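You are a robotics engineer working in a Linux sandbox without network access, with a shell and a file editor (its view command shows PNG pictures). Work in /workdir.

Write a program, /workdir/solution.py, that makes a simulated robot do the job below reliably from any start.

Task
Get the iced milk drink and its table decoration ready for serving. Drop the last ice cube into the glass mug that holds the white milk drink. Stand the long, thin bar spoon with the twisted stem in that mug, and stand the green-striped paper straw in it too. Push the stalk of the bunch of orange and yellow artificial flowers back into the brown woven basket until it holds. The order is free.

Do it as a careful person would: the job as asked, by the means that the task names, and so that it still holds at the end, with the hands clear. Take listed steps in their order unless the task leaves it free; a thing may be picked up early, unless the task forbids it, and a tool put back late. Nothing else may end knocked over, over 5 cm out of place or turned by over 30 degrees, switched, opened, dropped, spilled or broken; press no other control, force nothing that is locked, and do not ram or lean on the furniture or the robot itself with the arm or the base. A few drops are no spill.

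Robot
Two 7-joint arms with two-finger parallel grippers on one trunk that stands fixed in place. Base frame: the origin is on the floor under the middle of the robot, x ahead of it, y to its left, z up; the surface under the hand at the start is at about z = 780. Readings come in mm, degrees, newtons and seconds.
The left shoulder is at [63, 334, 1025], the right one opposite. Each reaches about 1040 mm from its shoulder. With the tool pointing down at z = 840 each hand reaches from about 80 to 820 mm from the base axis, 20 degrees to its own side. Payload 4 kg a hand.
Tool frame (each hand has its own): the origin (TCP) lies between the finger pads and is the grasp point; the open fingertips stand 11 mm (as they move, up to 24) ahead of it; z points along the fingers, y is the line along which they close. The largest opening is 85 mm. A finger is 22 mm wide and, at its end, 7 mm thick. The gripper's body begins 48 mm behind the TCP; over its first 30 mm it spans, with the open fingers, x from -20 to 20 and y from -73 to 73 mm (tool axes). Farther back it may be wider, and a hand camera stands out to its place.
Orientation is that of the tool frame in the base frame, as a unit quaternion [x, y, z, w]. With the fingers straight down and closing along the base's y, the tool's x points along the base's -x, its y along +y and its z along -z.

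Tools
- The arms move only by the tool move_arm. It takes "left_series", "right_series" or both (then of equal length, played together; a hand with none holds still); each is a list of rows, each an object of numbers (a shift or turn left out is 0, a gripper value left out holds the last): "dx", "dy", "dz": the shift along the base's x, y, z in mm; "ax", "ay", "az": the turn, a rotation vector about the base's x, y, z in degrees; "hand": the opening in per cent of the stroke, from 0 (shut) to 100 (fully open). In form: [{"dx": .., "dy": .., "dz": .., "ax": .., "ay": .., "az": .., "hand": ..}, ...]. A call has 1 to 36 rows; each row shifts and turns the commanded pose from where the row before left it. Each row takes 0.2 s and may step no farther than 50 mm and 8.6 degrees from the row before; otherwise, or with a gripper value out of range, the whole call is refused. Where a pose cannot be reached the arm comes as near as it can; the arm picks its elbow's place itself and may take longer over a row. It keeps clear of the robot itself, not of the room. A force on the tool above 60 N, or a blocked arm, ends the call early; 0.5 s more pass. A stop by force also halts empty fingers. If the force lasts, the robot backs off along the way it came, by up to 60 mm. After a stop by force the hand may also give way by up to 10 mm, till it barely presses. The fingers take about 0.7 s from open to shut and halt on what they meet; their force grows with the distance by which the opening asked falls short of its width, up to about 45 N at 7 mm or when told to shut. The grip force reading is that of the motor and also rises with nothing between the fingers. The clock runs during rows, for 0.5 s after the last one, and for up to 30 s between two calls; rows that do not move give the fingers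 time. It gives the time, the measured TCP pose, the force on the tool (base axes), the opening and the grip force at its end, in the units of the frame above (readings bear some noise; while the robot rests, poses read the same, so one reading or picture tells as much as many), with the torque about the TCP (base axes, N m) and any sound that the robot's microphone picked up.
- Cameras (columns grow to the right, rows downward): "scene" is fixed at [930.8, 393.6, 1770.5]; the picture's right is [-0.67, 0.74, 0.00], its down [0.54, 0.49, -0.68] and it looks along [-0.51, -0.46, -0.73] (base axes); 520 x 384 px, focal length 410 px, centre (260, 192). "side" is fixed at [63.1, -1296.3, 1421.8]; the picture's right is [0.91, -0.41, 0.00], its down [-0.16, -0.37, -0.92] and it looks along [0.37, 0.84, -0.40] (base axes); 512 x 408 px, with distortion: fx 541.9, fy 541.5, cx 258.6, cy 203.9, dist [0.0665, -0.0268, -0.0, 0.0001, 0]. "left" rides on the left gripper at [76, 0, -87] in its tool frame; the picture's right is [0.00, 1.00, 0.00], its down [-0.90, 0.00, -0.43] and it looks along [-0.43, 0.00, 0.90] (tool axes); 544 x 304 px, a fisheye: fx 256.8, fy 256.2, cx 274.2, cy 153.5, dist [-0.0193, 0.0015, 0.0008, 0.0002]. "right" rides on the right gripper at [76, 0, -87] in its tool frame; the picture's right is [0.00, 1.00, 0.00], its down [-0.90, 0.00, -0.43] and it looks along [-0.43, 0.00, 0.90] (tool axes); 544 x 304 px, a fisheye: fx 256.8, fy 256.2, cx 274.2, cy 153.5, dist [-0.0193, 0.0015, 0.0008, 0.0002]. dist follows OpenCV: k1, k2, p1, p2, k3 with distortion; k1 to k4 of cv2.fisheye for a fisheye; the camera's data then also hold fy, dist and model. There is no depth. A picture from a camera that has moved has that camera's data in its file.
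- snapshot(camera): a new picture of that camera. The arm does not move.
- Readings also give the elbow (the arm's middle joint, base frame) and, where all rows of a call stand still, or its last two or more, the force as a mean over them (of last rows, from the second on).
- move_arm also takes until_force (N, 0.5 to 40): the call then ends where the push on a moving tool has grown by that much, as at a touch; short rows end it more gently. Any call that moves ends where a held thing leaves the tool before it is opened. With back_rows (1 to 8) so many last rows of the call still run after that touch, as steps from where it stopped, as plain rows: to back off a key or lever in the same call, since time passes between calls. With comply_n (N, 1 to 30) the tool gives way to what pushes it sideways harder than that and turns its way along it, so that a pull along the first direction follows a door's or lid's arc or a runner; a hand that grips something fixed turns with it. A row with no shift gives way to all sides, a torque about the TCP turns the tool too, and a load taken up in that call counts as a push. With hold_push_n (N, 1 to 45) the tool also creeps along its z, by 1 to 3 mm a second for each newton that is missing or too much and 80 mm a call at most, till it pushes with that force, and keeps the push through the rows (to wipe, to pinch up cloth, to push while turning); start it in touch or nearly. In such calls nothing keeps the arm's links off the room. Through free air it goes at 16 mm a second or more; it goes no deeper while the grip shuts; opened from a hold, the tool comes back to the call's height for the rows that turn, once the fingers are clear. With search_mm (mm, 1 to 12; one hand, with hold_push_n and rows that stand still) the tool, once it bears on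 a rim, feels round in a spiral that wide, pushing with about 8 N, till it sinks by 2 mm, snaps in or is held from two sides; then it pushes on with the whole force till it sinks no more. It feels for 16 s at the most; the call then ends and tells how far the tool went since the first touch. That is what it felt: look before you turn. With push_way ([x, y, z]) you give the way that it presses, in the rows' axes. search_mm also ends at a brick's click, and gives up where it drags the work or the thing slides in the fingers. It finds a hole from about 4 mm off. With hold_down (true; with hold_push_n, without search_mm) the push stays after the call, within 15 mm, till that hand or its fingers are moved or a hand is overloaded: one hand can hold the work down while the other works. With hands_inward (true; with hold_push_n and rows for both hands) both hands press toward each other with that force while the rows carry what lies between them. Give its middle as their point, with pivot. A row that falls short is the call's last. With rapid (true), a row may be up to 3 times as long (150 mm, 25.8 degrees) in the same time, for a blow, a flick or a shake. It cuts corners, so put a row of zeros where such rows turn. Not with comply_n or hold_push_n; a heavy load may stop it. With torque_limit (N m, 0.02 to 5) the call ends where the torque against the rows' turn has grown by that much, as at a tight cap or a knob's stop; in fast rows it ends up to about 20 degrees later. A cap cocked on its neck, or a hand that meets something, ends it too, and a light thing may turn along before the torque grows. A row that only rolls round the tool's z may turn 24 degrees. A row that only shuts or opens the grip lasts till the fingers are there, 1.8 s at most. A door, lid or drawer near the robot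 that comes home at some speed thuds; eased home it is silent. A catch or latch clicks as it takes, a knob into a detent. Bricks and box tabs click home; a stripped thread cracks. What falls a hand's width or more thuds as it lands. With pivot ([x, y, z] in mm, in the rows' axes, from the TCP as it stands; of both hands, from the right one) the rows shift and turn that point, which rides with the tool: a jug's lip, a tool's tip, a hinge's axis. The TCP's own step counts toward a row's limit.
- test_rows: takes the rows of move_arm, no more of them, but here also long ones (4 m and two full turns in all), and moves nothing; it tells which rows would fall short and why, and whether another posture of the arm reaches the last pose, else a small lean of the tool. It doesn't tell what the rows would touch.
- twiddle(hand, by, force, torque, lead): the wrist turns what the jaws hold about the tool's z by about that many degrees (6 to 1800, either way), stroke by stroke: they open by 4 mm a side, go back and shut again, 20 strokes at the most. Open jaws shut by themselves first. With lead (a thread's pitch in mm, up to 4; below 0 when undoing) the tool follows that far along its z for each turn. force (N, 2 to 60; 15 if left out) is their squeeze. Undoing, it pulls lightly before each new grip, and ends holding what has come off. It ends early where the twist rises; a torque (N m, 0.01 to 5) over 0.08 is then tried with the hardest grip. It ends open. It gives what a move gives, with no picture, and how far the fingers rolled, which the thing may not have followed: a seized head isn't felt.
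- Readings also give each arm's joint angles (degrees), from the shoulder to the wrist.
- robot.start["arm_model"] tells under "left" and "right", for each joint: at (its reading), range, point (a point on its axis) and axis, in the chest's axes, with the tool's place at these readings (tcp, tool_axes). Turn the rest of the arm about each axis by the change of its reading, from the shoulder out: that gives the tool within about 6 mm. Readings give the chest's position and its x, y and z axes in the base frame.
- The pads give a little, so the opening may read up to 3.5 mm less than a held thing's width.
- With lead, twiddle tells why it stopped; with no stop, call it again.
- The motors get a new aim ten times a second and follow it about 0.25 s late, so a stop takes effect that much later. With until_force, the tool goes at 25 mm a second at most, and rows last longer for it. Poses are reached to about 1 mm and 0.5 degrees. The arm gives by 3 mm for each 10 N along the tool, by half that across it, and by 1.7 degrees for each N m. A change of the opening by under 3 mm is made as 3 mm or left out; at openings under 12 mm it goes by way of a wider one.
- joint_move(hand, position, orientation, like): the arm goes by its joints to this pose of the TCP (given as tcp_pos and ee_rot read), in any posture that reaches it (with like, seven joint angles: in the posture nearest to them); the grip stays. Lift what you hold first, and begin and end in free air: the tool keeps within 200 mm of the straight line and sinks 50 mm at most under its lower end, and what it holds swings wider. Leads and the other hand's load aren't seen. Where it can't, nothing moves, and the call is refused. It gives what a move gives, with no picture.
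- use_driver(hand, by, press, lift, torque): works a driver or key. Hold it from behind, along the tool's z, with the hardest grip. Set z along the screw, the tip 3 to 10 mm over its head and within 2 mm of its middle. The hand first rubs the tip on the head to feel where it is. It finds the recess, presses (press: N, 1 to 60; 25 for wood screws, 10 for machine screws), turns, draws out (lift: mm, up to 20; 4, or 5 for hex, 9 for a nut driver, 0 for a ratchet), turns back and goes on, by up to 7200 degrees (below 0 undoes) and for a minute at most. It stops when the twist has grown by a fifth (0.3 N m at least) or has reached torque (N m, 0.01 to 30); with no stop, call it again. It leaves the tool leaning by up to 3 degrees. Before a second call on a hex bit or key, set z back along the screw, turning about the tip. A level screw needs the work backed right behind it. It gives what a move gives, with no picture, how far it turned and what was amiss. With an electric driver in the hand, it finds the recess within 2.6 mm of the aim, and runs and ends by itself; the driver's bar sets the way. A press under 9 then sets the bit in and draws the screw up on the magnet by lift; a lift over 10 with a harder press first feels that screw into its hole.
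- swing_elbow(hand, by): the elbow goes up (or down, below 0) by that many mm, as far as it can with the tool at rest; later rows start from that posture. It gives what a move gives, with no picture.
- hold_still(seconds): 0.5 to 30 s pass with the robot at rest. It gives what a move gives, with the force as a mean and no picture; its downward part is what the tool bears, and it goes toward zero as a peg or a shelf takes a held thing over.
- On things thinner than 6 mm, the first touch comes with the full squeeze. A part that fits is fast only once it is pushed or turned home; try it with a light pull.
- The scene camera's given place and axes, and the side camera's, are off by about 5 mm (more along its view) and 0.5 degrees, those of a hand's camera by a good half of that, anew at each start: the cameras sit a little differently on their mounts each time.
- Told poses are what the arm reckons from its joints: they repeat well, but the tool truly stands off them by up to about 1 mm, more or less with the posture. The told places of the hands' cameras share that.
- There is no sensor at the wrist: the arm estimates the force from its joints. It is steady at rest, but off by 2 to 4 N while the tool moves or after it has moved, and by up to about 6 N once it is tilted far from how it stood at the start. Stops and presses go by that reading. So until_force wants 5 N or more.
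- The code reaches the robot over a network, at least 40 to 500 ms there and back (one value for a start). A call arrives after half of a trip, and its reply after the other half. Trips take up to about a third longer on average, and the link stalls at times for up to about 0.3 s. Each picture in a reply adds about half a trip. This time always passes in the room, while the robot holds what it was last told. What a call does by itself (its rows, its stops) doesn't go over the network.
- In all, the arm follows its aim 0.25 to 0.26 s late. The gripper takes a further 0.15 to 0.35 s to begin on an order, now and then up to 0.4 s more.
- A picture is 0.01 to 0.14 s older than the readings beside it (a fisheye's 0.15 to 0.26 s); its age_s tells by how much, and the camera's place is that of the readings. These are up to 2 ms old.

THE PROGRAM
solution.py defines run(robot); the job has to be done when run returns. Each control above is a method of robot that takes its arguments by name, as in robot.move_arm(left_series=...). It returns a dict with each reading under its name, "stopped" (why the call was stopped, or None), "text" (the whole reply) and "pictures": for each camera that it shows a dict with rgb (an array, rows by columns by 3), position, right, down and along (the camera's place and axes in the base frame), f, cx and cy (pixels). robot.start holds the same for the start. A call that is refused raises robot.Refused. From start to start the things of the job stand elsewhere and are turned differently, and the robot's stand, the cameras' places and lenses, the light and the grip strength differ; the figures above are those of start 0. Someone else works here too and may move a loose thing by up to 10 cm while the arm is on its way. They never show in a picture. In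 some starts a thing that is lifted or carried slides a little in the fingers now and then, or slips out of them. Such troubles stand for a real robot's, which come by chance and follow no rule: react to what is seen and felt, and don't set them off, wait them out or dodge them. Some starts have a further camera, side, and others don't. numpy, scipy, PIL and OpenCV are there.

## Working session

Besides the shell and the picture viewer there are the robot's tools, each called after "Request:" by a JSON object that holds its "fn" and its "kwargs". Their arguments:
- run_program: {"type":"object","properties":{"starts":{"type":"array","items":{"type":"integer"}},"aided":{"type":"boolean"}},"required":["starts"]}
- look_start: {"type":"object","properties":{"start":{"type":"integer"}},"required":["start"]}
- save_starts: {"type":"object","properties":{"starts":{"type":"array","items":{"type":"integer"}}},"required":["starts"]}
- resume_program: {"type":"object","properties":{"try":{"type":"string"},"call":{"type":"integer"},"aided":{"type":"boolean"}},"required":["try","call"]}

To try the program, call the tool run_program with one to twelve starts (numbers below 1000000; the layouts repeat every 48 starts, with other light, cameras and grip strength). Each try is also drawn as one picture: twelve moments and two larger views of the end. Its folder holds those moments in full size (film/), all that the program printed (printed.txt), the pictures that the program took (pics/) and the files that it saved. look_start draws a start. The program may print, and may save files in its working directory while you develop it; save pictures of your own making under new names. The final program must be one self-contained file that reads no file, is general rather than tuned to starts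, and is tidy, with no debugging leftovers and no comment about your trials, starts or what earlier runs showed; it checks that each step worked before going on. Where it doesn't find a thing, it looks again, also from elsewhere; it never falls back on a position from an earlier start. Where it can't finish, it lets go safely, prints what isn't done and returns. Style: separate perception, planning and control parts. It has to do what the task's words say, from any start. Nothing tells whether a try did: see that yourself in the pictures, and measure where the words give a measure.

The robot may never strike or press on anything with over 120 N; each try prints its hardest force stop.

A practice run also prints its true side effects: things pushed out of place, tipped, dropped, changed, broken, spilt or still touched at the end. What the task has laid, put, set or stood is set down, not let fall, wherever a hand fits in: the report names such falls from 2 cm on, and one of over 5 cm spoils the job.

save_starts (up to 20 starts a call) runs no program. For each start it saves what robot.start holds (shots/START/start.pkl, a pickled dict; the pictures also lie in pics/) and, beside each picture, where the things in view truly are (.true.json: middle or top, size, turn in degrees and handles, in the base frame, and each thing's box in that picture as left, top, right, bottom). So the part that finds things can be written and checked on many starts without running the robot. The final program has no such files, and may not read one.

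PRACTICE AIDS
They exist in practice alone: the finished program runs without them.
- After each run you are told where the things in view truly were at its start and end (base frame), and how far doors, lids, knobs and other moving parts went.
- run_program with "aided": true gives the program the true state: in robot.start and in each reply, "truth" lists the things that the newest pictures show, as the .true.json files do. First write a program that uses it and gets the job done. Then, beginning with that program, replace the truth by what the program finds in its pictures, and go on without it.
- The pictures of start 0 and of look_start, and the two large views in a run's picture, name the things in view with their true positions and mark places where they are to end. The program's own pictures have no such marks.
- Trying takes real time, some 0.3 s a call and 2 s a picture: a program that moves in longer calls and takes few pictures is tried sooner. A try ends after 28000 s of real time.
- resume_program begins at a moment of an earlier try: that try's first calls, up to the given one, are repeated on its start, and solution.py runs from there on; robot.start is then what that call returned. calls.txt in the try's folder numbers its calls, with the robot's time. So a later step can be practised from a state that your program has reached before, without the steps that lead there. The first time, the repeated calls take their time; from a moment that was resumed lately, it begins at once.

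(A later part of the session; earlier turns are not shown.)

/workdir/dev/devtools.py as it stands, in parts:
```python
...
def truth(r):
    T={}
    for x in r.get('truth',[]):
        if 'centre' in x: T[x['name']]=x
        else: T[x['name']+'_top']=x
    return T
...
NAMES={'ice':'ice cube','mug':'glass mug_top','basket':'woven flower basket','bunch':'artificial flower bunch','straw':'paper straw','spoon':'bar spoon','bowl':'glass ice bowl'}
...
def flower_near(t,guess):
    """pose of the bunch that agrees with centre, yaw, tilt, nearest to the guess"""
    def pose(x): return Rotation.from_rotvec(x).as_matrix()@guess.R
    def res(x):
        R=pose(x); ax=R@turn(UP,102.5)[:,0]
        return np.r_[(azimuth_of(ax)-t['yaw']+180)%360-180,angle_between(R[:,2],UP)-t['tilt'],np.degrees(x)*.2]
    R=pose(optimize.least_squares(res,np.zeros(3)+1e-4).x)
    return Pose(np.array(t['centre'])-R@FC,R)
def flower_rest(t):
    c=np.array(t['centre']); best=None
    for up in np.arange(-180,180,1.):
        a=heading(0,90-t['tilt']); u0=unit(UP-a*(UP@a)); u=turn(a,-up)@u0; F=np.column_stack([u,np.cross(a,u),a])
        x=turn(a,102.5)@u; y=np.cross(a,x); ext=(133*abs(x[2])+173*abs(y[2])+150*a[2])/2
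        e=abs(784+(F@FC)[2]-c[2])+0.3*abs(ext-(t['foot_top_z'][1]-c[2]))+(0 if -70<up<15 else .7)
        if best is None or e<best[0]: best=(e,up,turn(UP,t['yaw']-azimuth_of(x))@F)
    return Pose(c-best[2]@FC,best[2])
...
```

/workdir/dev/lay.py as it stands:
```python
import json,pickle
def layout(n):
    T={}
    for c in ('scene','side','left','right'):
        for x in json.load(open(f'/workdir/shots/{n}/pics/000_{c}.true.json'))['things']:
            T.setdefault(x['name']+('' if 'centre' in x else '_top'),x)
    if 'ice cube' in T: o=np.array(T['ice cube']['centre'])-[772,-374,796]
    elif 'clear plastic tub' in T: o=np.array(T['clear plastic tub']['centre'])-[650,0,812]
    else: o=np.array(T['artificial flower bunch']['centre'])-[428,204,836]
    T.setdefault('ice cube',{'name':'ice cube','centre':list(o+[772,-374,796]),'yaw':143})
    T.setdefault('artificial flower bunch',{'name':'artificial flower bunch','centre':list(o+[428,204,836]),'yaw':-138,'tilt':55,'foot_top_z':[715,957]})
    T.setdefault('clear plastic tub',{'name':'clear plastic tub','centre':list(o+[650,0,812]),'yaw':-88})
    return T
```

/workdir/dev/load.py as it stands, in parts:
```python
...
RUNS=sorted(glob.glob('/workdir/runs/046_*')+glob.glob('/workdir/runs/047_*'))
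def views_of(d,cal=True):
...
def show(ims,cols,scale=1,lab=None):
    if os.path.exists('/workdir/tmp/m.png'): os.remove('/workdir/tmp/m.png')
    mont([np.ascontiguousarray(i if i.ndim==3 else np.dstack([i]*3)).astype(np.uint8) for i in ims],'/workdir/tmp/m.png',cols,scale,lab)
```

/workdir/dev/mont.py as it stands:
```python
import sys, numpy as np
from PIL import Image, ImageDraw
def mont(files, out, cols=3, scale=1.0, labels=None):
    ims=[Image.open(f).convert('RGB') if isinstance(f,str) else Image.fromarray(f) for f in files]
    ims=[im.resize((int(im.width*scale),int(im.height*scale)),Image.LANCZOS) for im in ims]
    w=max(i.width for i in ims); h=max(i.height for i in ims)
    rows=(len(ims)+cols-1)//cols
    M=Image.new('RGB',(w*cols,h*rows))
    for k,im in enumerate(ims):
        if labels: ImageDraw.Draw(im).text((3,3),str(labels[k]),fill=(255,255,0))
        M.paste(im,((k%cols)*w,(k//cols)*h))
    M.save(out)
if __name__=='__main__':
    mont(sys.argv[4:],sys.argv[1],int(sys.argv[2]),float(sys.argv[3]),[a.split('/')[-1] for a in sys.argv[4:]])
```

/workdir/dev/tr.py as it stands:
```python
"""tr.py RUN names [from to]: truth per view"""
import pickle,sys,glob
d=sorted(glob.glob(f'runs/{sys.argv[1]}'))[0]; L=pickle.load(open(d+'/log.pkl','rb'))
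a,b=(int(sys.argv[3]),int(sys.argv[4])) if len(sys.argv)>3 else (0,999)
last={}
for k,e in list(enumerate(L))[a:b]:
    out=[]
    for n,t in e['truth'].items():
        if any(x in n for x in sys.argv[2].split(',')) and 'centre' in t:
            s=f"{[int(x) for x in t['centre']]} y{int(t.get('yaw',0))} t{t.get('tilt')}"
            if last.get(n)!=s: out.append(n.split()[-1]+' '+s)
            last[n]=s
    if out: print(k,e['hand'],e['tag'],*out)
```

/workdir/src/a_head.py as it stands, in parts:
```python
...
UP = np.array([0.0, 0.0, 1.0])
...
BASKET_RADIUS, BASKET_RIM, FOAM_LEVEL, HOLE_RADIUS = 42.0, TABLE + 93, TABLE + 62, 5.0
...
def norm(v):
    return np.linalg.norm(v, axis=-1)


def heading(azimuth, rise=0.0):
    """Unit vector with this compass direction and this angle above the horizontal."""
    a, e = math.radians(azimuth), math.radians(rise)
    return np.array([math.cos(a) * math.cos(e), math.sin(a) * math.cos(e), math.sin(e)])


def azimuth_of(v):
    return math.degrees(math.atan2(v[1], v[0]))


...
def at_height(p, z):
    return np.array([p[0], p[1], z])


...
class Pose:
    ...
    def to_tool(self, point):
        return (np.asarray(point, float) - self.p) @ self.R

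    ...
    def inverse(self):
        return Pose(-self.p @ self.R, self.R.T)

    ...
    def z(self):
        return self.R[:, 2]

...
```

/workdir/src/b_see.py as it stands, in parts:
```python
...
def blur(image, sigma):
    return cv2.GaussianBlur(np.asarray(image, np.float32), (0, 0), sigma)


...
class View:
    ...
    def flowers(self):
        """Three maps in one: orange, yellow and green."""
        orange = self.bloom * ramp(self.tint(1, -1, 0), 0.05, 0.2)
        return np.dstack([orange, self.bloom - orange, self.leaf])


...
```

View /workdir/tmp/m.png

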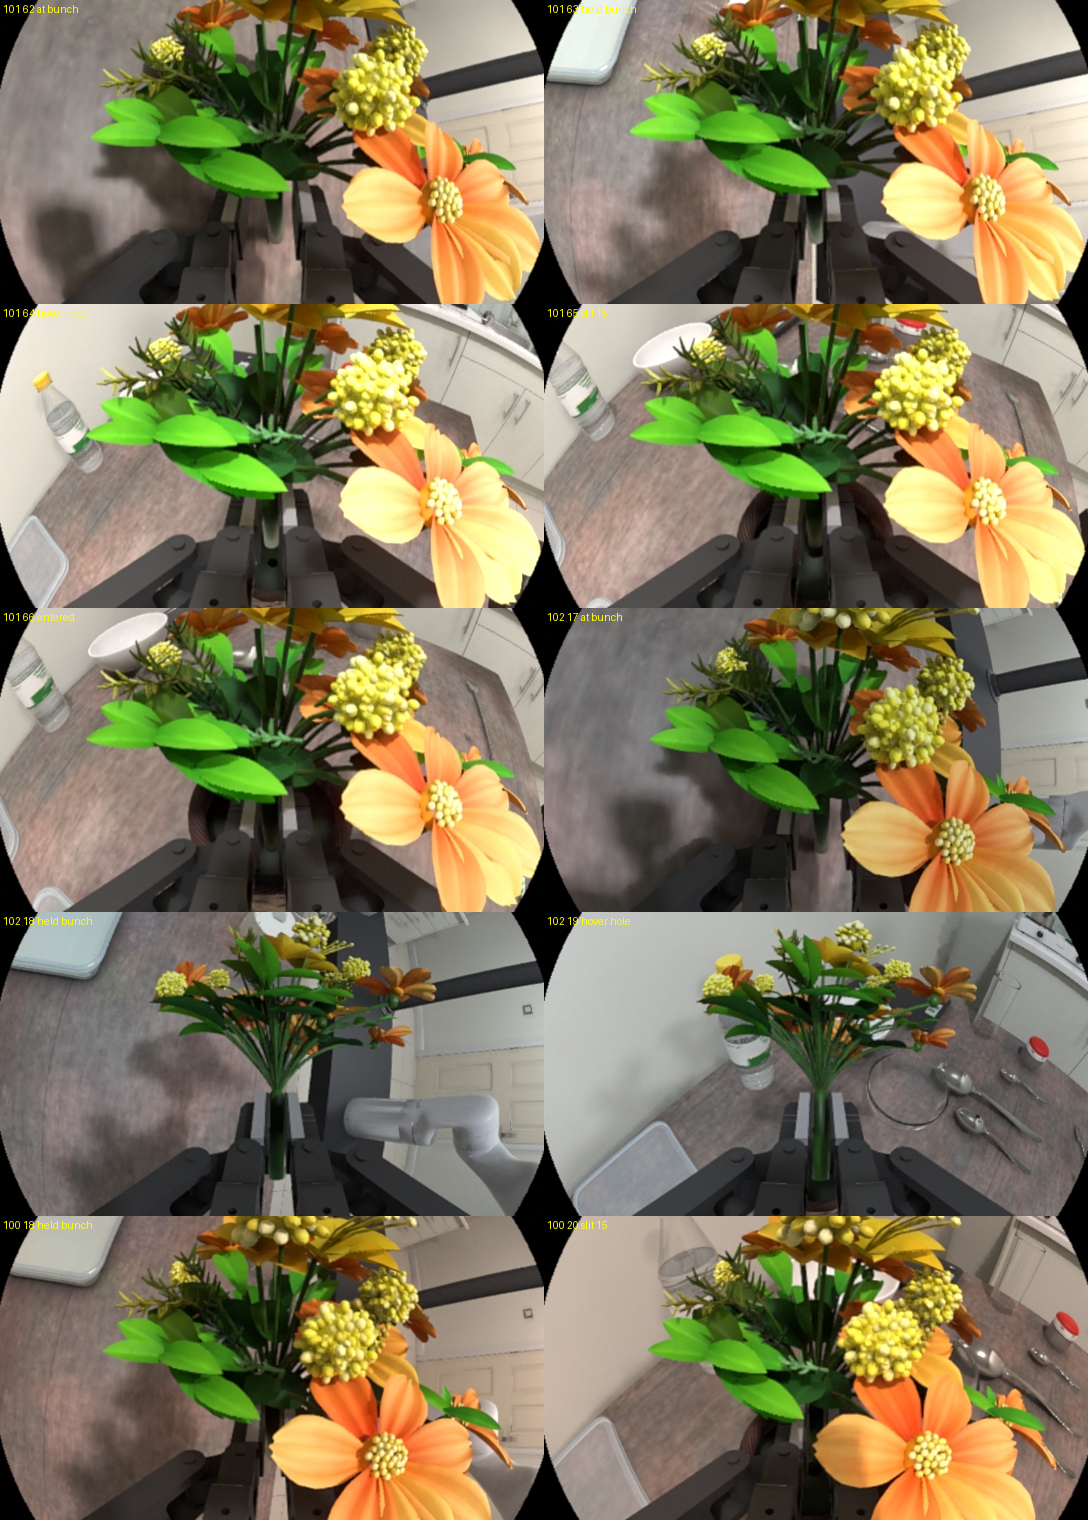

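```bash
cd /workdir && cat > tmp/t.py <<'E'
exec(open('/workdir/dev/load.py').read())
np.set_printoptions(precision=1,suppress=True,linewidth=200)
for n in (100,101,103):
    d=f'/workdir/runs/049_start{n}'
    L=pickle.load(open(d+'/log.pkl','rb')); cnt=0; last=None
    for k,e in enumerate(L):
        if e['hand']!='left' or e['tag'] not in('held bunch','hover hole','slit 15','handover','entered','at bunch'): continue
        tool=Pose(*e['tool']); f=[x for x in e.get('found',[]) if x[0]=='bunch' and x[2]]
        if f: last=tool.inverse()*Pose(*f[0][2])
        if last is None: continue
        est=tool*last; t=e['truth'].get(NAMES['bunch'])
        if not t: continue
        tr=flower_near(t,est); b=e['truth'].get(NAMES['basket']); az=azimuth_of(est.z); A=np.array([heading(az),heading(az+90),UP])
        s=f"{n} {k} {e['tag']:10s} tip in tool est {last.p} true {tool.to_tool(tr.p)} pitch est {azimuth_of(last.z[[0,2]]):.1f} true {azimuth_of((tr.z@tool.R)[[0,2]]):.1f} y {(tr.z@tool.R)[1]*57:.1f}"
        if b and e['tag']!='held bunch':
            h=at_height(b['centre'],FOAM_LEVEL); s+=f" | true tip-hole {A@(tr.p-h)}"
            g=[x for x in e.get('found',[]) if x[0]=='basket' and x[2]]
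            if g: s+=f" hole err {(A@(g[0][2][0]-h))[:2]}"
        print(s); cnt+=1
        if cnt>9: break
E
python tmp/t.py
```

```text
100 18 held bunch tip in tool est [-37.4   0.   29.8] true [-39.5   0.5  29.4] pitch est -15.3 true -14.5 y -1.0
100 19 hover hole tip in tool est [-37.   -0.   31.3] true [-38.4  -1.2  28.9] pitch est -16.1 true -14.2 y 0.0 | true tip-hole [-18.5   0.  124.9] hole err [-0.7 -1.6]
100 20 slit 15    tip in tool est [-37.3  -0.   31.6] true [-38.8  -1.2  29.3] pitch est -15.9 true -14.3 y 0.0 | true tip-hole [ 4.3 -0.8 14.2] hole err [-0.7 -3.1]
100 21 entered    tip in tool est [-37.3  -0.   31.6] true [-38.7  -0.7  28.2] pitch est -15.9 true -13.9 y 0.0 | true tip-hole [-1.5  1.5 -8.8]
100 22 handover   tip in tool est [-37.   -0.   31.4] true [-38.3  -1.5  28.1] pitch est -16.0 true -13.7 y 0.1 | true tip-hole [-0.8  2.5 -5.8]
101 63 held bunch tip in tool est [-37.2   0.   31.6] true [-39.    0.1  28. ] pitch est -14.6 true -13.1 y -0.3
101 64 hover hole tip in tool est [-35.6   0.   36.7] true [-38.8   0.2  28. ] pitch est -17.2 true -13.6 y -0.1 | true tip-hole [-23.2   1.2 124.4] hole err [ 1.4 -0.5]
101 65 slit 15    tip in tool est [-32.9  -0.   40.2] true [-39.3   0.4  28.5] pitch est -19.8 true -13.4 y -0.2 | true tip-hole [ 0.2 -0.1 15.2] hole err [-0.2 -1.4]
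101 66 entered    tip in tool est [-32.9  -0.   40.2] true [-39.5  -0.5  28.3] pitch est -19.8 true -13.4 y 0.1 | true tip-hole [-15.9  -0.6   1.1]
101 67 slit 15    tip in tool est [-32.5  -0.   41. ] true [-38.6  -0.1  29.3] pitch est -20.1 true -14.0 y -0.0 | true tip-hole [-9.4 -1.1 15. ]
101 68 entered    tip in tool est [-32.5  -0.   41. ] true [-39.3  -0.2  28.4] pitch est -20.1 true -13.4 y 0.1 | true tip-hole [-20.4  -1.    1.1]
101 69 slit 15    tip in tool est [-32.2  -0.   41.4] true [-38.5  -0.1  29.6] pitch est -20.4 true -14.1 y -0.1 | true tip-hole [-15.2  -1.9  15. ]
101 70 entered    tip in tool est [-32.2  -0.   41.4] true [-38.5   0.1  29.4] pitch est -20.4 true -14.0 y 0.0 | true tip-hole [-26.3   0.3   1.1]
101 71 slit 15    tip in tool est [-32.6  -0.   42.2] true [-39.3   0.3  28.7] pitch est -20.1 true -13.7 y -0.1 | true tip-hole [-22.   -4.   14.4]
101 72 entered    tip in tool est [-32.6  -0.   42.2] true [-38.8  -0.6  28.5] pitch est -20.1 true -13.5 y 0.1 | true tip-hole [-31.9  -6.4   1.2]
103 62 held bunch tip in tool est [-36.    0.   30.4] true [-38.6   0.6  29.5] pitch est -15.5 true -14.3 y -0.5
103 63 hover hole tip in tool est [-36.    0.   33.3] true [-38.1  -0.2  28.8] pitch est -16.6 true -13.8 y 0.1 | true tip-hole [-22.5   0.8 123.8] hole err [ 0.3 -0.6]
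103 64 slit 15    tip in tool est [-35.3   0.   34.3] true [-37.7  -0.3  28.1] pitch est -17.1 true -13.6 y 0.1 | true tip-hole [ 2.9  0.8 16.2] hole err [ 0.2 -1.2]
103 65 entered    tip in tool est [-35.3   0.   34.3] true [-37.4  -0.4  29.3] pitch est -17.1 true -13.5 y 0.2 | true tip-hole [-0.6  0.2 -0.7]
103 66 slit 15    tip in tool est [-34.6   0.   33.9] true [-37.9  -0.1  28.2] pitch est -16.6 true -13.1 y 0.0 | true tip-hole [ 3.8  0.2 15.4] hole err [ 0.5 -1. ]
103 67 entered    tip in tool est [-34.6   0.   33.9] true [-37.4  -0.   28.8] pitch est -16.6 true -13.1 y 0.2 | true tip-hole [-0.9  0.4 -0.6]
103 68 handover   tip in tool est [-34.3  -0.   34.3] true [-37.9   0.5  27.9] pitch est -16.7 true -12.8 y -0.1 | true tip-hole [-1.1 -1.2 -7.2]
```

```bash
cd /workdir && python - <<'E'
import pickle
L=pickle.load(open('runs/047_start100/log.pkl','rb'))
print([(k,e['hand'][0],e['tag']) for k,e in enumerate(L)])
E
for n in 100 101 102 103; do echo == $n; awk '/(hover|near) (spoon|straw)/{f=1} f' runs/049_start$n/trace.txt | grep -E "FOUND|TROUBLE|ranked right" | cut -c1-130 | head -36; done
```

```text
[(0, 'l', 'survey'), (1, 'l', 'survey'), (2, 'l', 'survey'), (3, 'l', 'survey'), (4, 'r', 'survey'), (5, 'r', 'survey'), (6, 'r', 'survey'), (7, 'r', 'survey'), (8, 'r', 'hover ice'), (9, 'r', 'near ice'), (10, 'r', 'at ice'), (11, 'r', 'shut ice'), (12, 'r', 'up ice'), (13, 'r', 'hover mug'), (14, 'r', 'release ice'), (15, 'r', 'check ice'), (16, 'l', 'side bunch'), (17, 'l', 'side bunch'), (18, 'l', 'hover bunch'), (19, 'l', 'near bunch'), (20, 'l', 'at bunch'), (21, 'l', 'shut bunch'), (22, 'l', 'up bunch'), (23, 'r', 'above basket'), (24, 'l', 'hover hole'), (25, 'l', 'slit 40'), (26, 'l', 'slit 15'), (27, 'l', 'entered'), (28, 'r', 'hover bunch'), (29, 'r',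 'near bunch'), (30, 'r', 'at crown'), (31, 'l', 'recover'), (32, 'r', 'recover'), (33, 'l', 'side bunch'), (34, 'l', 'side bunch')]
== 100
    FOUND spoon [ 444. -216.  783.] err [ 1.4 -1.1 -1. ] scores 0.51 0.51 0.19 0.18 0.17 0.16
    FOUND spoon [ 442. -215.  783.] err [-0.6 -0.3 -1. ] scores 0.52 0.52 0.23 0.21 0.18 0.16
    ranked right 17 [(10, 15), (10, 15), (10, 15), (10, 16)]
    FOUND mug [369.  75. 912.] err [-2.1 -1.5] scores 0.53 0.53 0.27 0.25 0.23 0.23
    FOUND spoon [ 365.  123. 1091.] err [-0.1  1.   1.3] scores 0.62 0.62
    FOUND mug [370.  74. 912.] err [-1.5 -1.7] scores 0.49 0.49 0.28 0.24 0.23 0.21
    ranked right 4 [(1, 17), (1, 17), (1, 18), (1, 19)]
    FOUND mug [370.  75. 912.] err [-1.1 -0.9] scores 0.61 0.61 0.26 0.21 0.20 0.17
    FOUND spoon [329.  63. 931.] err [-34.6 -53.2  14.5] BIG scores 0.36 0.36 0.36
    ranked right 36 [(18, 14), (18, 14), (18, 22), (0, 30)]
    FOUND straw [ 449. -341.  783.] err [-0.1 -2.2  0. ] scores 0.48 0.48 0.07 0.07 0.06 0.05
    FOUND straw [ 448. -343.  783.] err [-0.8 -4.1  0. ] scores 0.48 0.48 0.19 0.15 0.12 0.11
    ranked right 17 [(14, 115), (14, 115), (14, 115), (13, 143)]
    FOUND mug [370.  75. 912.] err [-1.1 -1.3] scores 0.52 0.52 0.32 0.28 0.28 0.25
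    FOUND straw [ 347.  100. 1048.] err [ 1.4 -0.9 -4. ] scores 0.45 0.45
    FOUND mug [370.  75. 912.] err [-1.5 -1.4] scores 0.50 0.29 0.24 0.23 0.22 0.22
    ranked right 4 [(1, 22), (1, 22), (1, 22), (1, 22)]
    FOUND mug [371.  74. 912.] err [-0.2 -1.7] scores 0.61 0.61 0.27 0.21 0.21 0.20
    NOTFOUND straw None true [368.  94. 881.] scores 0.24 0.22 0.21
    FOUND spoon [390. 112. 932.] err [35.5 -0.9 14.6] BIG scores 0.38 0.38 0.35
    NOTFOUND straw None true [370.  97. 879.] scores 0.04 0.04 0.04 -0.06 -0.06
    NOTFOUND straw None true [370.  97. 879.] scores 0.03 0.03 -0.03 -0.03 -0.08
    NOTFOUND straw None true [370.  97. 879.] scores 0.05 0.05 0.05 0.05 0.05
    ranked right 96 [(72, 10), (84, 11), (72, 11), (3, 11)]
    ranked right 84 [(3, 12), (3, 13), (74, 13), (74, 13)]
    NOTFOUND straw None true [370.  97. 879.] scores 0.09 0.09 0.06 0.06 0.06
    ranked right 4 [(1, 11), (1, 11), (1, 11), (0, 12)]
    NOTFOUND straw None true [370.  97. 879.] scores 0.07 0.06 0.00 0.00 -0.02
    ranked right 96 [(61, 10), (72, 11), (72, 12), (49, 13)]
    ranked right 84 [(74, 11), (3, 12), (74, 12), (3, 12)]
    NOTFOUND straw None true [370.  97. 879.] scores 0.06 0.05 0.05 0.05 0.04
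    ranked right 4 [(1, 13), (1, 13), (1, 13), (1, 13)]
    NOTFOUND straw None true [370.  97. 879.] scores 0.06 0.06 0.06 0.06 0.05
    NOTFOUND straw None true [370.  97. 879.] scores 0.07 0.07 0.07 0.06 0.06
    ranked right 96 [(3, 7), (3, 7), (87, 8), (38, 8)]
    ranked right 84 [(72, 9), (3, 10), (3, 10), (14, 10)]
== 101
    FOUND spoon [ 361. -499.  783.] err [ 0.9 -2.5 -1. ] scores 0.55 0.55 0.27 0.24 0.24 0.21
    FOUND spoon [ 362. -499.  783.] err [ 1.9 -2.5 -1. ] scores 0.56 0.56 0.26 0.25 0.18 0.17
    ranked right 17 [(9, 19), (9, 20), (10, 21), (10, 21)]
    FOUND mug [404. -18. 912.] err [ 0.1 -0.1] scores 0.50 0.50 0.30 0.28 0.25 0.23
    FOUND spoon [ 409.   31. 1091.] err [ 0.  -0.3 -2.6] scores 0.48 0.48
    FOUND mug [404. -19. 912.] err [ 0.1 -0.7] scores 0.49 0.49 0.29 0.29 0.26 0.26
    ranked right 96 [(72, 6), (61, 9), (61, 9), (72, 10)]
    ranked right 84 [(73, 8), (73, 10), (3, 15), (3, 15)]
    FOUND mug [405. -18. 912.] err [0.8 0.3] scores 0.59 0.59 0.18 0.17 0.17 0.17
    FOUND spoon [435. -46. 933.] err [ 23.4 -68.3  16.7] BIG scores 0.38 0.30 0.27
    ranked right 36 [(0, 35), (0, 51), (0, 58), (0, 60)]
    FOUND straw [ 302. -193.  783.] err [ 0.6 -2.   0. ] scores 0.46 0.46 0.09 0.08 0.07 0.07
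    FOUND straw [ 302. -194.  783.] err [ 1.3 -3.   0. ] scores 0.50 0.50 0.12 0.11 0.07 0.07
    ranked right 17 []
    ranked right 17 []
    ranked right 17 []
    TROUBLE the right arm finds no way to where it is needed
    ranked right 17 []
    ranked right 17 []
    ranked right 17 []
    TROUBLE the right arm finds no way to where it is needed
    ranked right 17 []
    ranked right 17 []
    ranked right 17 []
    TROUBLE the right arm finds no way to where it is needed
    ranked right 17 []
    ranked right 17 []
    ranked right 17 []
    TROUBLE the right arm finds no way to where it is needed
    ranked right 17 []
    ranked right 17 []
    ranked right 17 []
    TROUBLE the right arm finds no way to where it is needed
    ranked right 17 []
    ranked right 17 []
    ranked right 17 []
== 102
    FOUND spoon [ 383. -381.  783.] err [ 2.3 -2.4 -1. ] scores 0.42 0.42 0.23 0.21 0.18 0.17
    FOUND spoon [ 385. -383.  783.] err [ 4.1 -3.7 -1. ] scores 0.43 0.43 0.17 0.16 0.15 0.15
    ranked right 17 [(10, 16), (10, 16), (10, 20), (10, 23)]
    FOUND mug [399.  48. 912.] err [-0.6 -1.7] scores 0.50 0.50 0.26 0.25 0.23 0.20
    FOUND spoon [ 394.  104. 1089.] err [ 0.1  0.1 -5. ] scores 0.24 0.24
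    FOUND mug [400.  48. 912.] err [-0.2 -1.7] scores 0.50 0.50 0.27 0.25 0.24 0.21
    ranked right 4 [(1, 14), (1, 14), (1, 15), (1, 16)]
    FOUND mug [400.  49. 912.] err [ 0.3 -1.2] scores 0.67 0.67 0.23 0.20 0.19 0.17
    FOUND spoon [394.  91. 916.] err [ 0.6  1.5 -0. ] scores 0.39 0.38 0.37
    ranked right 36 [(18, 27), (18, 28), (18, 29), (18, 30)]
    FOUND straw [ 495. -139.  783.] err [-1.   1.2  0. ] scores 0.51 0.51 0.05 0.05 0.04 0.04
    FOUND straw [ 494. -137.  783.] err [-1.8  2.8  0. ] scores 0.53 0.53 0.17 0.16 0.08 0.07
    ranked right 17 [(8, 124), (8, 132), (8, 134), (14, 136)]
    FOUND mug [400.  51. 912.] err [0.4 0.8] scores 0.54 0.54 0.38 0.31 0.31 0.23
    FOUND straw [ 433.   56. 1048.] err [-0.9 -0.8 -3.1] scores 0.56 0.56
    FOUND mug [399.  50. 912.] err [-1.   0.2] scores 0.53 0.53 0.31 0.30 0.30 0.23
    ranked right 4 [(2, 27), (2, 27), (2, 28), (3, 28)]
    FOUND mug [400.  49. 912.] err [ 0.  -1.5] scores 0.66 0.66 0.26 0.21 0.20 0.19
    FOUND spoon [433.  58. 933.] err [ 40.4 -31.6  16.2] BIG scores 0.59 0.58 0.55
    FOUND straw [429.  52. 888.] err [  0.7  -2.6 -13.2] scores 0.67 0.40 0.39
== 103
    FOUND spoon [ 308. -357.  783.] err [ 0.6  1.3 -1. ] scores 0.50 0.50 0.26 0.24 0.23 0.21
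    FOUND spoon [ 308. -358.  783.] err [ 0.8 -0.3 -1. ] scores 0.54 0.54 0.19 0.17 0.16 0.16
    ranked right 17 [(10, 27), (10, 28), (10, 29), (10, 29)]
    FOUND mug [350.  33. 912.] err [ 0.3 -1. ] scores 0.56 0.56 0.30 0.24 0.22 0.22
    FOUND spoon [ 345.   80. 1092.] err [ 0.  -1.2 -0.1] scores 0.39 0.39
    FOUND mug [350.  33. 912.] err [ 0.  -0.5] scores 0.53 0.53 0.29 0.26 0.25 0.24
    ranked right 4 [(0, 23), (0, 23), (1, 23), (0, 23)]
    FOUND mug [350.  33. 912.] err [-0.2 -0.7] scores 0.64 0.64 0.22 0.22 0.21 0.20
    FOUND spoon [345.  74. 917.] err [ 0.  -0.3 -0.3] scores 0.32 0.31 0.28
    ranked right 36 [(18, 31), (0, 56), (0, 58), (0, 58)]
    FOUND straw [ 365. -151.  783.] err [ 1.2 -0.9  0. ] scores 0.49 0.49 0.05 0.03 0.02 -0.00
    FOUND straw [ 367. -151.  783.] err [ 3.4 -0.8  0. ] scores 0.53 0.53 0.20 0.18 0.12 0.09
    ranked right 17 [(14, 120), (14, 120), (14, 121), (15, 127)]
    FOUND mug [350.  32. 912.] err [-0.1 -1.5] scores 0.55 0.55 0.25 0.23 0.22 0.21
    FOUND straw [ 320.   46. 1048.] err [ 1.6 -0.6 -2.8] scores 0.30 0.30
    FOUND mug [350.  33. 912.] err [-0.2 -0.9] scores 0.54 0.54 0.26 0.26 0.19 0.19
    ranked right 4 [(1, 20), (0, 21), (0, 21), (1, 21)]
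    FOUND mug [351.  33. 912.] err [ 0.8 -1.3] scores 0.61 0.61 0.24 0.24 0.21 0.20
    FOUND spoon [341.  72. 925.] err [-3.2 -1.6  8. ] scores 0.45 0.41 0.39
    FOUND straw [328.  34. 878.] err [ 0.9 -5.  -6.4] scores 0.36 0.35 0.26
```

```bash
cd /workdir && cat > tmp/t.py <<'E'
exec(open('/workdir/dev/load.py').read())
ims=[];lab=[]
for n in (100,101,102,103):
    V=views_of(f'/workdir/runs/049_start{n}')
    k=next(v.k for v in V if v.tag=='bottom spoon')
    for v in V[k+1:k+3]: ims.append(v.rgb); lab.append(f'{n} {v.k} {v.hand} {v.tag}')
show(ims,2,1,lab)
E
python tmp/t.py
```

```text
(no output)
```

View /workdir/tmp/m.png

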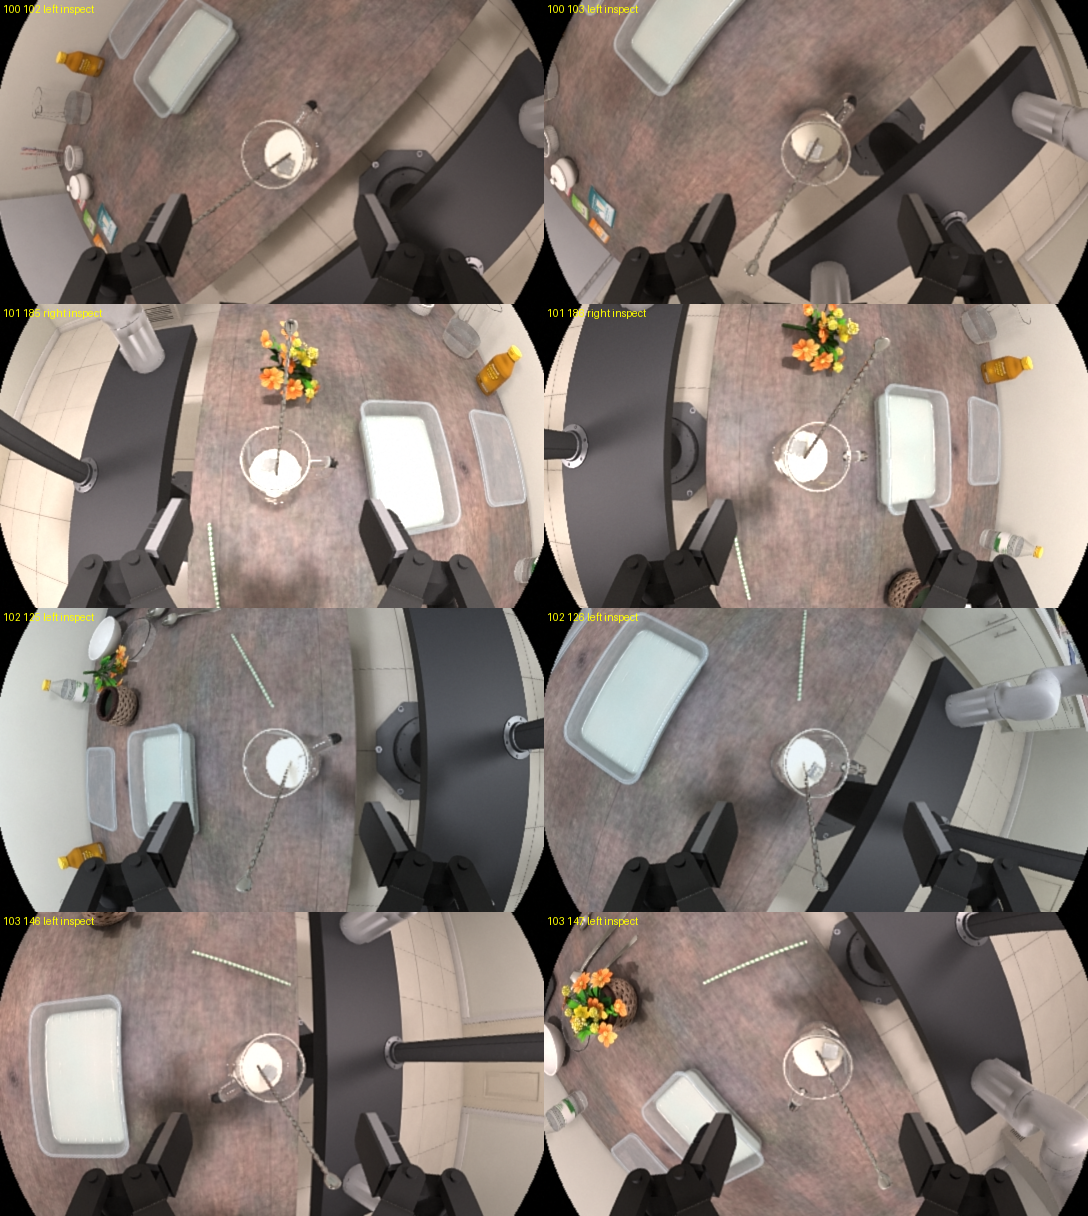

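```bash
cd /workdir && for n in 100 102 103; do echo == $n; awk '/watch straw/{f=1} f{print; n++} n>16{exit}' runs/049_start$n/trace.txt | grep -E "rows|view" | cut -c1-250; k=$(grep "watch straw" runs/049_start$n/trace.txt | head -1| awk '{print $2}'); python dev/tr.py 049_start$n straw,bar,ice\ cube $k $((k+5)); done
```

```text
== 100
    view 107 left watch straw
[909.2] rows right 1 p [344.9, 101.2, 1121.5] q [2, 56, -62, 65, -21, 86, 95] F [1.8, 1.5, -0.2] w 5.3 3.7 stops so far: 1
[913.6] rows right 19 {'until_force': 6} p [355.6, 101.5, 1031.9] q [1, 63, -60, 70, -17, 80, 102] F [0.7, 2.8, -1.3] w 5.3 3.6 stops so far: 1
    view 108 left mouth straw
[919.3] rows right 16 {'until_force': 5} p [362.1, 96.5, 956.5] q [1, 69, -57, 72, -14, 77, 108] F [1.0, 2.3, 0.1] w 5.3 2.9 stops so far: 1
    view 109 left bottom straw
[922.1] rows right 1 p [362.0, 96.6, 956.7] q [1, 69, -57, 72, -14, 77, 108] F [1.1, 2.3, 0.1] w 19.9 0.1 stops so far: 1
[924.0] rows right 6 p [415.0, 58.2, 997.3] q [-1, 68, -57, 61, -14, 89, 106] F [0.8, 1.1, -0.7] w 19.9 0.1 stops so far: 1
[926.5] rows right 9 p [415.1, 58.4, 1120.8] q [1, 60, -60, 51, -19, 99, 95] F [0.7, 1.5, -1.0] w 19.9 0.0 stops so far: 1
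[934.2] rows left 1 p [445.1, 231.4, 1082.2] q [-42, 28, -30, 96, -41, 85, 49] F [0.1, 0.3, -1.1] w 84.8 0.1 stops so far: 1
107 left watch straw cube [360, 92, 835] y-153 t176 spoon [364, 116, 916] y-83 t61 straw [346, 101, 1052] y-36 t70
108 left mouth straw straw [358, 100, 963] y-36 t70
109 left bottom straw cube [359, 92, 835] y-149 t176 spoon [355, 113, 917] y-75 t62 straw [364, 95, 888] y-36 t70
110 left inspect straw [368, 94, 881] y-39 t67
== 102
    view 130 left watch straw
[1100.5] rows right 1 p [435.1, 58.3, 1121.8] q [8, 38, -90, 122, 112, 86, -115] F [-1.5, -0.4, 0.1] w 5.3 4.5
[1104.9] rows right 19 {'until_force': 6} p [429.7, 48.6, 1031.5] q [17, 47, -78, 132, 122, 94, -130] F [-2.3, -1.5, 1.2] w 5.3 4.4
    view 131 left mouth straw
[1110.2] rows right 16 {'until_force': 5} p [421.4, 46.2, 957.3] q [27, 55, -64, 137, 129, 101, -143] F [-1.8, -0.9, 1.7] w 5.3 4.5
    view 132 left bottom straw
[1112.5] rows right 1 p [421.5, 46.1, 957.0] q [27, 55, -63, 137, 130, 102, -144] F [-1.4, -0.3, 1.1] w 20.1 0.0
[1114.3] rows right 6 p [361.4, 19.1, 996.5] q [35, 45, -68, 143, 113, 103, -151] F [-1.4, 0.3, -0.9] w 20.1 0.0
[1116.7] rows right 9 p [361.6, 19.1, 1121.5] q [8, 27, -94, 131, 101, 86, -126] F [-1.6, -1.8, -0.2] w 20.1 0.0
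130 left watch straw cube [376, 51, 834] y-92 t95 spoon [393, 90, 916] y-83 t61 straw [434, 57, 1051] y-156 t70
131 left mouth straw cube [376, 50, 834] y-91 t96 straw [427, 48, 962] y-156 t71
132 left bottom straw spoon [393, 90, 917] y-76 t65 straw [419, 45, 887] y-156 t71
133 left inspect cube [376, 55, 834] y-99 t96 spoon [393, 90, 917] y-75 t65 straw [428, 55, 901] y-155 t57
134 left inspect cube [379, 62, 834] y-119 t96
== 103
    view 151 left watch straw
[1284.9] rows right 1 p [316.3, 47.7, 1120.7] q [-9, 54, -69, 78, -20, 82, 97] F [-0.1, 0.7, -1.1] w 5.2 5.5
[1289.4] rows right 19 {'until_force': 6} p [320.2, 36.0, 1031.2] q [-10, 61, -65, 84, -16, 76, 105] F [-0.9, 0.2, -0.2] w 5.2 5.3
    view 152 left mouth straw
[1295.0] rows right 16 {'until_force': 5} p [326.1, 31.4, 956.3] q [-9, 68, -61, 86, -12, 72, 110] F [0.3, -0.4, 0.7] w 5.6 5.6
    view 153 left bottom straw
[1297.8] rows right 1 p [326.0, 31.4, 956.6] q [-9, 68, -62, 86, -12, 72, 110] F [0.0, -0.3, 0.6] w 19.9 0.0
[1299.7] rows right 6 p [379.0, -7.1, 996.7] q [-12, 66, -62, 76, -11, 85, 108] F [-1.0, 0.7, -1.5] w 19.9 0.1
[1302.2] rows right 9 p [379.5, -7.1, 1120.9] q [-11, 57, -66, 67, -18, 95, 98] F [0.5, 0.6, -2.1] w 19.9 0.1
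[1309.8] rows left 1 p [425.2, 190.2, 1081.2] q [-20, 21, -3, 103, -51, 89, 57] F [-3.1, 4.9, 0.7] w 85.0 0.1
151 left watch straw cube [333, 43, 835] y138 t176 spoon [345, 74, 917] y-82 t61 straw [318, 47, 1051] y-36 t70
152 left mouth straw straw [323, 35, 962] y-36 t71
153 left bottom straw spoon [345, 75, 919] y-83 t63 straw [330, 29, 887] y-36 t70
154 left inspect spoon [344, 74, 917] y-83 t61 straw [327, 39, 884] y-48 t61
```

```bash
cd /workdir && for n in 101 104 107 108 109 110 111; do echo == $n; k=$(python - <<E
import pickle
L=pickle.load(open('runs/047_start$n/log.pkl','rb'))
print(next((k for k,e in enumerate(L) if e['tag']=='bottom straw'),-1))
E
); [ $k -gt 0 ] && python dev/tr.py 047_start$n straw,bar,ice\ cube $k 200 | cut -c1-150; done
```

```text
== 101
46 left bottom straw cube [387, -15, 834] y-88 t88 spoon [360, -497, 784] y-88 t0 straw [402, -3, 883] y-84 t68
47 left check straw straw [404, 0, 878] y-85 t61
53 right up spoon spoon [360, -497, 989] y-88 t0
54 left watch spoon mug spoon [453, -15, 1091] y-168 t68
55 left mouth spoon spoon [446, -24, 1002] y-168 t68
56 left bottom spoon cube [385, -9, 833] y121 t92 spoon [438, -26, 927] y-168 t68 straw [401, 10, 901] y-74 t52
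57 left check spoon cube [396, -3, 835] y76 t176 spoon [444, -11, 917] y-165 t61 straw [401, 1, 878] y-62 t61
== 104
44 left bottom straw cube [316, -34, 834] y-73 t88 spoon [376, -302, 784] y43 t0 straw [330, -14, 884] y108 t68
45 left check straw straw [329, -11, 878] y108 t61
51 right up spoon spoon [376, -302, 989] y43 t0
52 left watch spoon mug spoon [287, -14, 1091] y-23 t68
53 left mouth spoon spoon [292, -23, 1002] y-23 t68
54 left bottom spoon cube [314, -33, 834] y164 t95 spoon [300, -27, 927] y-23 t68 straw [323, -5, 895] y95 t61
55 left check spoon cube [311, -20, 834] y158 t96 spoon [297, -12, 917] y-24 t61 straw [324, -3, 893] y85 t73
56 right check spoon cube [311, -20, 834] y157 t96
== 107
67 left bottom straw cube [365, 164, 835] y171 t176 spoon [339, -130, 784] y73 t2 straw [539, -198, 782] y80 t109
73 right shut spoon spoon [337, -129, 784] y73 t2
74 right up spoon spoon [337, -130, 989] y73 t1
75 left watch spoon mug spoon [406, 200, 1092] y-144 t68
76 left mouth spoon spoon [404, 189, 1002] y-144 t68
77 left bottom spoon cube [377, 181, 835] y133 t176 spoon [397, 185, 926] y-144 t68
78 left check spoon cube [381, 188, 835] y129 t176 spoon [400, 196, 916] y-150 t60
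== 108
46 left bottom straw cube [351, 50, 835] y127 t176 spoon [282, -324, 784] y84 t0 straw [358, 53, 883] y-72 t68
47 left check straw cube [349, 53, 835] y135 t176 straw [359, 58, 878] y-73 t60
52 right shut spoon spoon [281, -324, 784] y84 t0
53 right up spoon spoon [280, -324, 988] y84 t1
54 left watch spoon mug spoon [411, 53, 1091] y-156 t68
55 left mouth spoon spoon [405, 45, 1003] y-156 t68
56 left bottom spoon cube [349, 54, 835] y136 t176 spoon [397, 41, 928] y-156 t68 straw [358, 59, 878] y-68 t61
57 left check spoon cube [360, 60, 835] y-174 t176 spoon [402, 52, 917] y-158 t61 straw [358, 59, 878] y-63 t62
== 109
54 left bottom straw cube [474, 126, 835] y92 t176 spoon [398, -320, 784] y112 t0 straw [486, 142, 883] y-72 t85
55 left check straw straw [486, 145, 876] y-74 t79
61 right up spoon spoon [398, -319, 989] y112 t0
62 left watch spoon mug spoon [539, 141, 1092] y-155 t68
63 left mouth spoon spoon [534, 132, 1002] y-155 t68
64 left bottom spoon cube [475, 136, 835] y95 t176 spoon [526, 129, 927] y-155 t68 straw [487, 146, 877] y-70 t78
65 left check spoon cube [482, 144, 835] y125 t176 spoon [530, 138, 917] y-160 t61 straw [489, 147, 877] y-64 t77
== 110
48 left bottom straw cube [342, 125, 834] y155 t108 spoon [340, -320, 784] y107 t0 straw [350, 137, 884] y-72 t68
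49 left check straw cube [342, 127, 835] y161 t113 straw [352, 141, 878] y-74 t60
55 right up spoon spoon [340, -320, 990] y107 t1
56 left watch spoon mug spoon [398, 146, 1092] y-144 t68
57 left mouth spoon spoon [395, 136, 1002] y-144 t68
58 left bottom spoon cube [337, 128, 834] y146 t90 spoon [389, 131, 927] y-144 t68 straw [353, 151, 898] y-67 t53
59 left check spoon cube [342, 143, 834] y126 t96 spoon [388, 146, 917] y-144 t61 straw [354, 152, 897] y-56 t57
60 right check spoon cube [338, 141, 834] y127 t96
== 111
44 left bottom straw cube [366, 124, 835] y-177 t176 spoon [354, -145, 784] y74 t0 straw [377, 136, 884] y-72 t68
45 left check straw straw [378, 140, 878] y-74 t60
50 right shut spoon spoon [354, -145, 784] y74 t1
51 right up spoon spoon [354, -145, 989] y74 t0
52 left watch spoon mug spoon [425, 146, 1092] y-145 t68
53 left mouth spoon spoon [422, 135, 1002] y-145 t68
54 left bottom spoon cube [365, 130, 835] y-161 t176 spoon [416, 130, 927] y-145 t68 straw [378, 141, 878] y-65 t63
55 left check spoon cube [365, 131, 835] y-159 t176 spoon [413, 149, 917] y-138 t61 straw [379, 144, 879] y-52 t66
```

```bash
cd /workdir && cat dev/mock.py dev/mockall.sh; ls shots | wc -l
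```

```text
"""ideal kinematic stand-in, to catch planner failures before a real try:  python dev/mock.py START.."""
import sys,pickle,json,runpy,os,copy,time
import numpy as np
from scipy.spatial.transform import Rotation
exec(open('/workdir/dev/lay.py').read())
os.chdir('/workdir/tmp')
G={}; exec(compile(open('/workdir/solution.py').read(),'solution.py','exec'),G); G['find']=G['true_find']
G['true_held']=lambda bot,held:held; G['true_stick']=lambda bot,n,held:held; G['save_log']=lambda:0; G['print']=lambda *a,**k:None if k or a[0] in ('short','slid','pressed','crown','Not done:') else print('   ',*a,*(['after',G['LOG'][-1]['tag']] if ':' in a[0] else []))
tf=G['true_find']; G['find']=lambda n,v,near: near if near is not None else tf(n,v,near)
class Mock:
    class Refused(Exception): pass
    def __init__(s,n):
        s.start=pickle.load(open(f'/workdir/shots/{n}/start.pkl','rb')); T=layout(n)
        T.setdefault('glass ice bowl',{'name':'glass ice bowl','centre':list(np.array(T['ice cube']['centre'])+[28,-21,2])})
        T.setdefault('glass mug_top',{'name':'glass mug','top':T['glass mug']['centre']})
        s.start['text']='heard: snap'; s.start['truth']=list(T.values())
        s.pl=G['Planner'](s.start); s.r=dict(s.start); s.calls=0
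    def put(s,h,q):
        s.calls+=1
        P=s.pl.arms[h].pose(q); s.r=dict(s.r); s.r[h+'_joint angles']=list(q); s.r[h+'_tcp_pos']=list(P.p); s.r[h+'_ee_rot']=list(Rotation.from_matrix(P.R).as_quat()); return s.r
    def move_arm(s,left_series=None,right_series=None,**k):
        for h,rows in (('left',left_series),('right',right_series)):
            if not rows: continue
            q=np.array([s.r[h+'_joint angles']]); P=s.pl.arms[h].pose(q[0]); p,R=P.p,P.R; short=0
            for r in rows:
                p=p+[r.get(k,0) for k in ('dx','dy','dz')]; R=Rotation.from_rotvec([r.get(k,0) for k in ('ax','ay','az')],degrees=True).as_matrix()@R
                q,ok=s.pl.arms[h].solve(p[None],R[None],q,5,0); short+=not ok[0]
                if 'hand' in r: s.r[h+'_width']={'ice':25,'bunch':8.5,'crown':20,'spoon':4}[G['LOG'][-1]['tag'].split()[-1]] if r['hand']==0 else max(5.4,r['hand']*.85)
            if short: print('    MOCK short',h,short,'after',G['LOG'][-1]['tag'])
            s.put(h,q[0])
        return s.r
    def joint_move(s,hand,position,orientation,like): return s.put(hand,np.array(like))
    def snapshot(s,camera): return s.r
    def hold_still(s,seconds): return s.r
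for n in sys.argv[1:]:
    t=time.time(); m=Mock(int(n)); print('s'+n,end=' '); G['Job'].ATTEMPTS=1; G['run'](m); G['LOG'].clear()
cd /workdir; export OMP_NUM_THREADS=1 OPENBLAS_NUM_THREADS=1; (python dev/mock.py $(seq 0 23) > tmp/a.txt 2>&1 & python dev/mock.py $(seq 24 47) > tmp/b.txt 2>&1; wait); cat tmp/a.txt tmp/b.txt
48
```

```bash
cd /workdir && cat > tmp/t.py <<'E'
exec(open('/workdir/dev/load.py').read())
def detail(v): return np.tanh((blur(v.light,1.2)-blur(v.light,4))/0.04)
def cmp(a,b,m=14):
    mask=(blur(a.flowers.sum(2),3)>0.75).astype(np.float32)[m:-m,m:-m]
    r=cv2.matchTemplate(detail(b),detail(a)[m:-m,m:-m],cv2.TM_CCORR_NORMED,mask=mask)
    _,mx,_,(j,i)=cv2.minMaxLoc(r)
    return mx,j-m,i-m
for d in RUNS+sorted(glob.glob('/workdir/runs/049_*')):
    V=views_of(d); ref=None; out=[]
    for v in V:
        if v.hand!='left': continue
        t=v.truth.get(NAMES['bunch'])
        if v.tag=='shut bunch' or (v.tag=='held bunch' and ref is None): ref=v; t0=t; out.append('|'); continue
        if ref is not None and v.tag in('up bunch','hover hole','slit 15','entered','handover') and v.opening<12:
            mx,dj,di=cmp(ref,v); e=''
            if t and t0: e='%.0f'%norm(v.tool.to_tool(t['centre'])-ref.tool.to_tool(t0['centre']))
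            out.append(f"{mx:.2f}({dj},{di})e{e}")
        if len(out)>9: break
    print(d[-12:],*out)
E
python tmp/t.py
```

```text
/046_start13 | 0.16(-4,-14)e3 0.14(-2,-14)e3 0.13(-3,-14)e3 0.12(-2,-14)e3
s/046_start2 | 0.86(1,0)e1 0.61(2,0)e1 0.60(2,0)e0 0.57(2,0)e1
047_start100 | 0.86(1,0)e1 0.64(1,0)e1 0.63(1,0)e0 0.60(2,-1)e1
047_start101 | 0.90(0,0)e1 0.54(0,0)e1 0.50(-1,0)e1 0.43(-2,-1)e1
047_start102 | | 0.87(0,0)e1 0.06(2,-3)e8 0.06(2,-4)e9 0.06(1,-4)e9
047_start103 | 0.87(0,0)e0 0.52(0,0)e1 0.49(-1,0)e1 0.42(-1,0)e1
047_start104 | 0.87(0,0)e1 0.13(0,-2)e1 0.07(0,-6)e0 0.08(0,-7)e1
047_start105 | 0.89(0,0)e0 0.10(0,0)e2 0.10(0,0)e2 0.10(0,0)e2
047_start106 | 0.85(0,0)e1 0.62(1,0)e1 0.59(2,0)e1 0.56(2,-1)e1
047_start107 | 0.86(1,0)e1 0.64(1,0)e0 0.63(1,0)e1 0.58(2,-1)e0
047_start108 | 0.86(0,0)e1 0.52(-1,0)e1 0.46(-1,0)e0 0.39(-1,0)e1
047_start109 | 0.85(1,0)e1 0.57(1,0)e2 0.57(1,0)e2 0.55(1,0)e1
047_start110 | 0.86(1,0)e1 0.62(2,0)e1 0.62(2,0)e0 0.59(2,-1)e0
047_start111 | 0.87(1,0)e1 0.60(2,0)e1 0.60(2,0)e1 0.55(2,-1)e1
049_start100 | 0.67(0,0)e1 0.66(0,0)e1 0.62(0,-1)e1 0.58(0,-1)e1
049_start101 | 0.62(1,0)e1 0.62(1,0)e1 0.60(1,-1)e1 0.60(1,-1)e0 0.55(1,-1)e1 0.54(1,-2)e0 0.50(2,-2)e0 0.49(2,-2)e1 0.42(2,-3)e0
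049_start102 | 0.44(0,1)e3 0.23(0,0)e6 0.37(0,1)e2 0.42(-1,0)e3 0.41(-1,0)e2 0.45(-1,0)e2 0.45(0,0)e2 0.49(0,0)e2 0.45(0,0)e1
049_start103 | 0.59(0,-1)e1 0.54(0,-1)e1 0.29(2,-3)e2 0.28(2,-3)e1 0.27(2,-3)e2 0.24(2,-4)e2
```

```bash
cd /workdir && cat > tmp/t.py <<'E'
exec(open('/workdir/dev/load.py').read())
np.set_printoptions(precision=1,suppress=True,linewidth=200)
ims=[];lab=[]
for d in ('046_start13','047_start102','047_start104','047_start105'):
    V=views_of('/workdir/runs/'+d); held=None
    for v in V:
        t=v.truth.get(NAMES['bunch'])
        if v.hand!='left' or not t: continue
        if v.tag=='shut bunch': held=v.tool.inverse()*flower_rest(t)
        if held is not None and v.tag in('shut bunch','up bunch','hover hole','slit 15') and v.opening<12:
            p=v.tool.inverse()*flower_near(t,v.tool*held)
            print(d,v.k,v.tag,'tip',p.p,'rot',Rotation.from_matrix(p.R@held.R.T).as_rotvec(degrees=True),'w',v.opening,v.reading['left_grip_force'])
            if v.tag in('up bunch','hover hole') and d[-3:] in('104','105'): ims.append(v.rgb); lab.append(d+v.tag)
show(ims,2,1,lab)
E
python tmp/t.py
```

```text
046_start13 33 shut bunch tip [-37.4  -0.   29.2] rot [ 0. -0. -0.] w 8.8 51.1
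046_start13 34 up bunch tip [-38.1   0.6  28.4] rot [ 0.7 -2.9 -0.6] w 8.8 50.4
046_start13 36 hover hole tip [-38.    0.7  28.3] rot [ 0.5 -2.7 -0.1] w 8.8 50.7
046_start13 38 slit 15 tip [-38.    1.5  28.6] rot [ 1.3 -2.6 -0.4] w 8.8 51.1
047_start102 21 shut bunch tip [-37.3   0.   28.1] rot [ 0.  0. -0.] w 8.7 43.0
047_start102 33 shut bunch tip [-37.    0.5  29.2] rot [ 0. -0. -0.] w 8.7 42.9
047_start102 34 up bunch tip [-37.6   0.1  29.7] rot [ 0.  -0.1 -0. ] w 8.7 42.6
047_start102 36 hover hole tip [-38.7  -0.8  24.2] rot [ 2.3 -9.7  0.4] w 8.7 43.3
047_start102 38 slit 15 tip [-34.9 -10.4  31.6] rot [ 4.  -4.   7.8] w 8.7 42.2
047_start104 21 shut bunch tip [-37.7  -1.2  28.6] rot [ 0.  0. -0.] w 8.8 47.0
047_start104 22 up bunch tip [-38.3  -0.4  27.4] rot [-0.1 -0.5 -0.7] w 8.8 46.7
047_start104 24 hover hole tip [-37.5  -1.1  27.4] rot [-3.4 -0.9  1.2] w 8.8 46.6
047_start104 26 slit 15 tip [-38.2  -1.7  28.2] rot [-6.  -1.7  2. ] w 8.8 47.0
047_start105 21 shut bunch tip [-37.3  -0.4  29.1] rot [ 0.  0. -0.] w 8.9 39.2
047_start105 22 up bunch tip [-37.5  -0.5  29.3] rot [ 0.  0. -0.] w 8.9 38.3
047_start105 24 hover hole tip [-39.6   1.5  27.2] rot [ 3.3 -2.  -1.4] w 8.9 38.9
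047_start105 26 slit 15 tip [-39.5   0.8  27.1] rot [ 3.1 -1.7 -1.2] w 8.9 38.7
```

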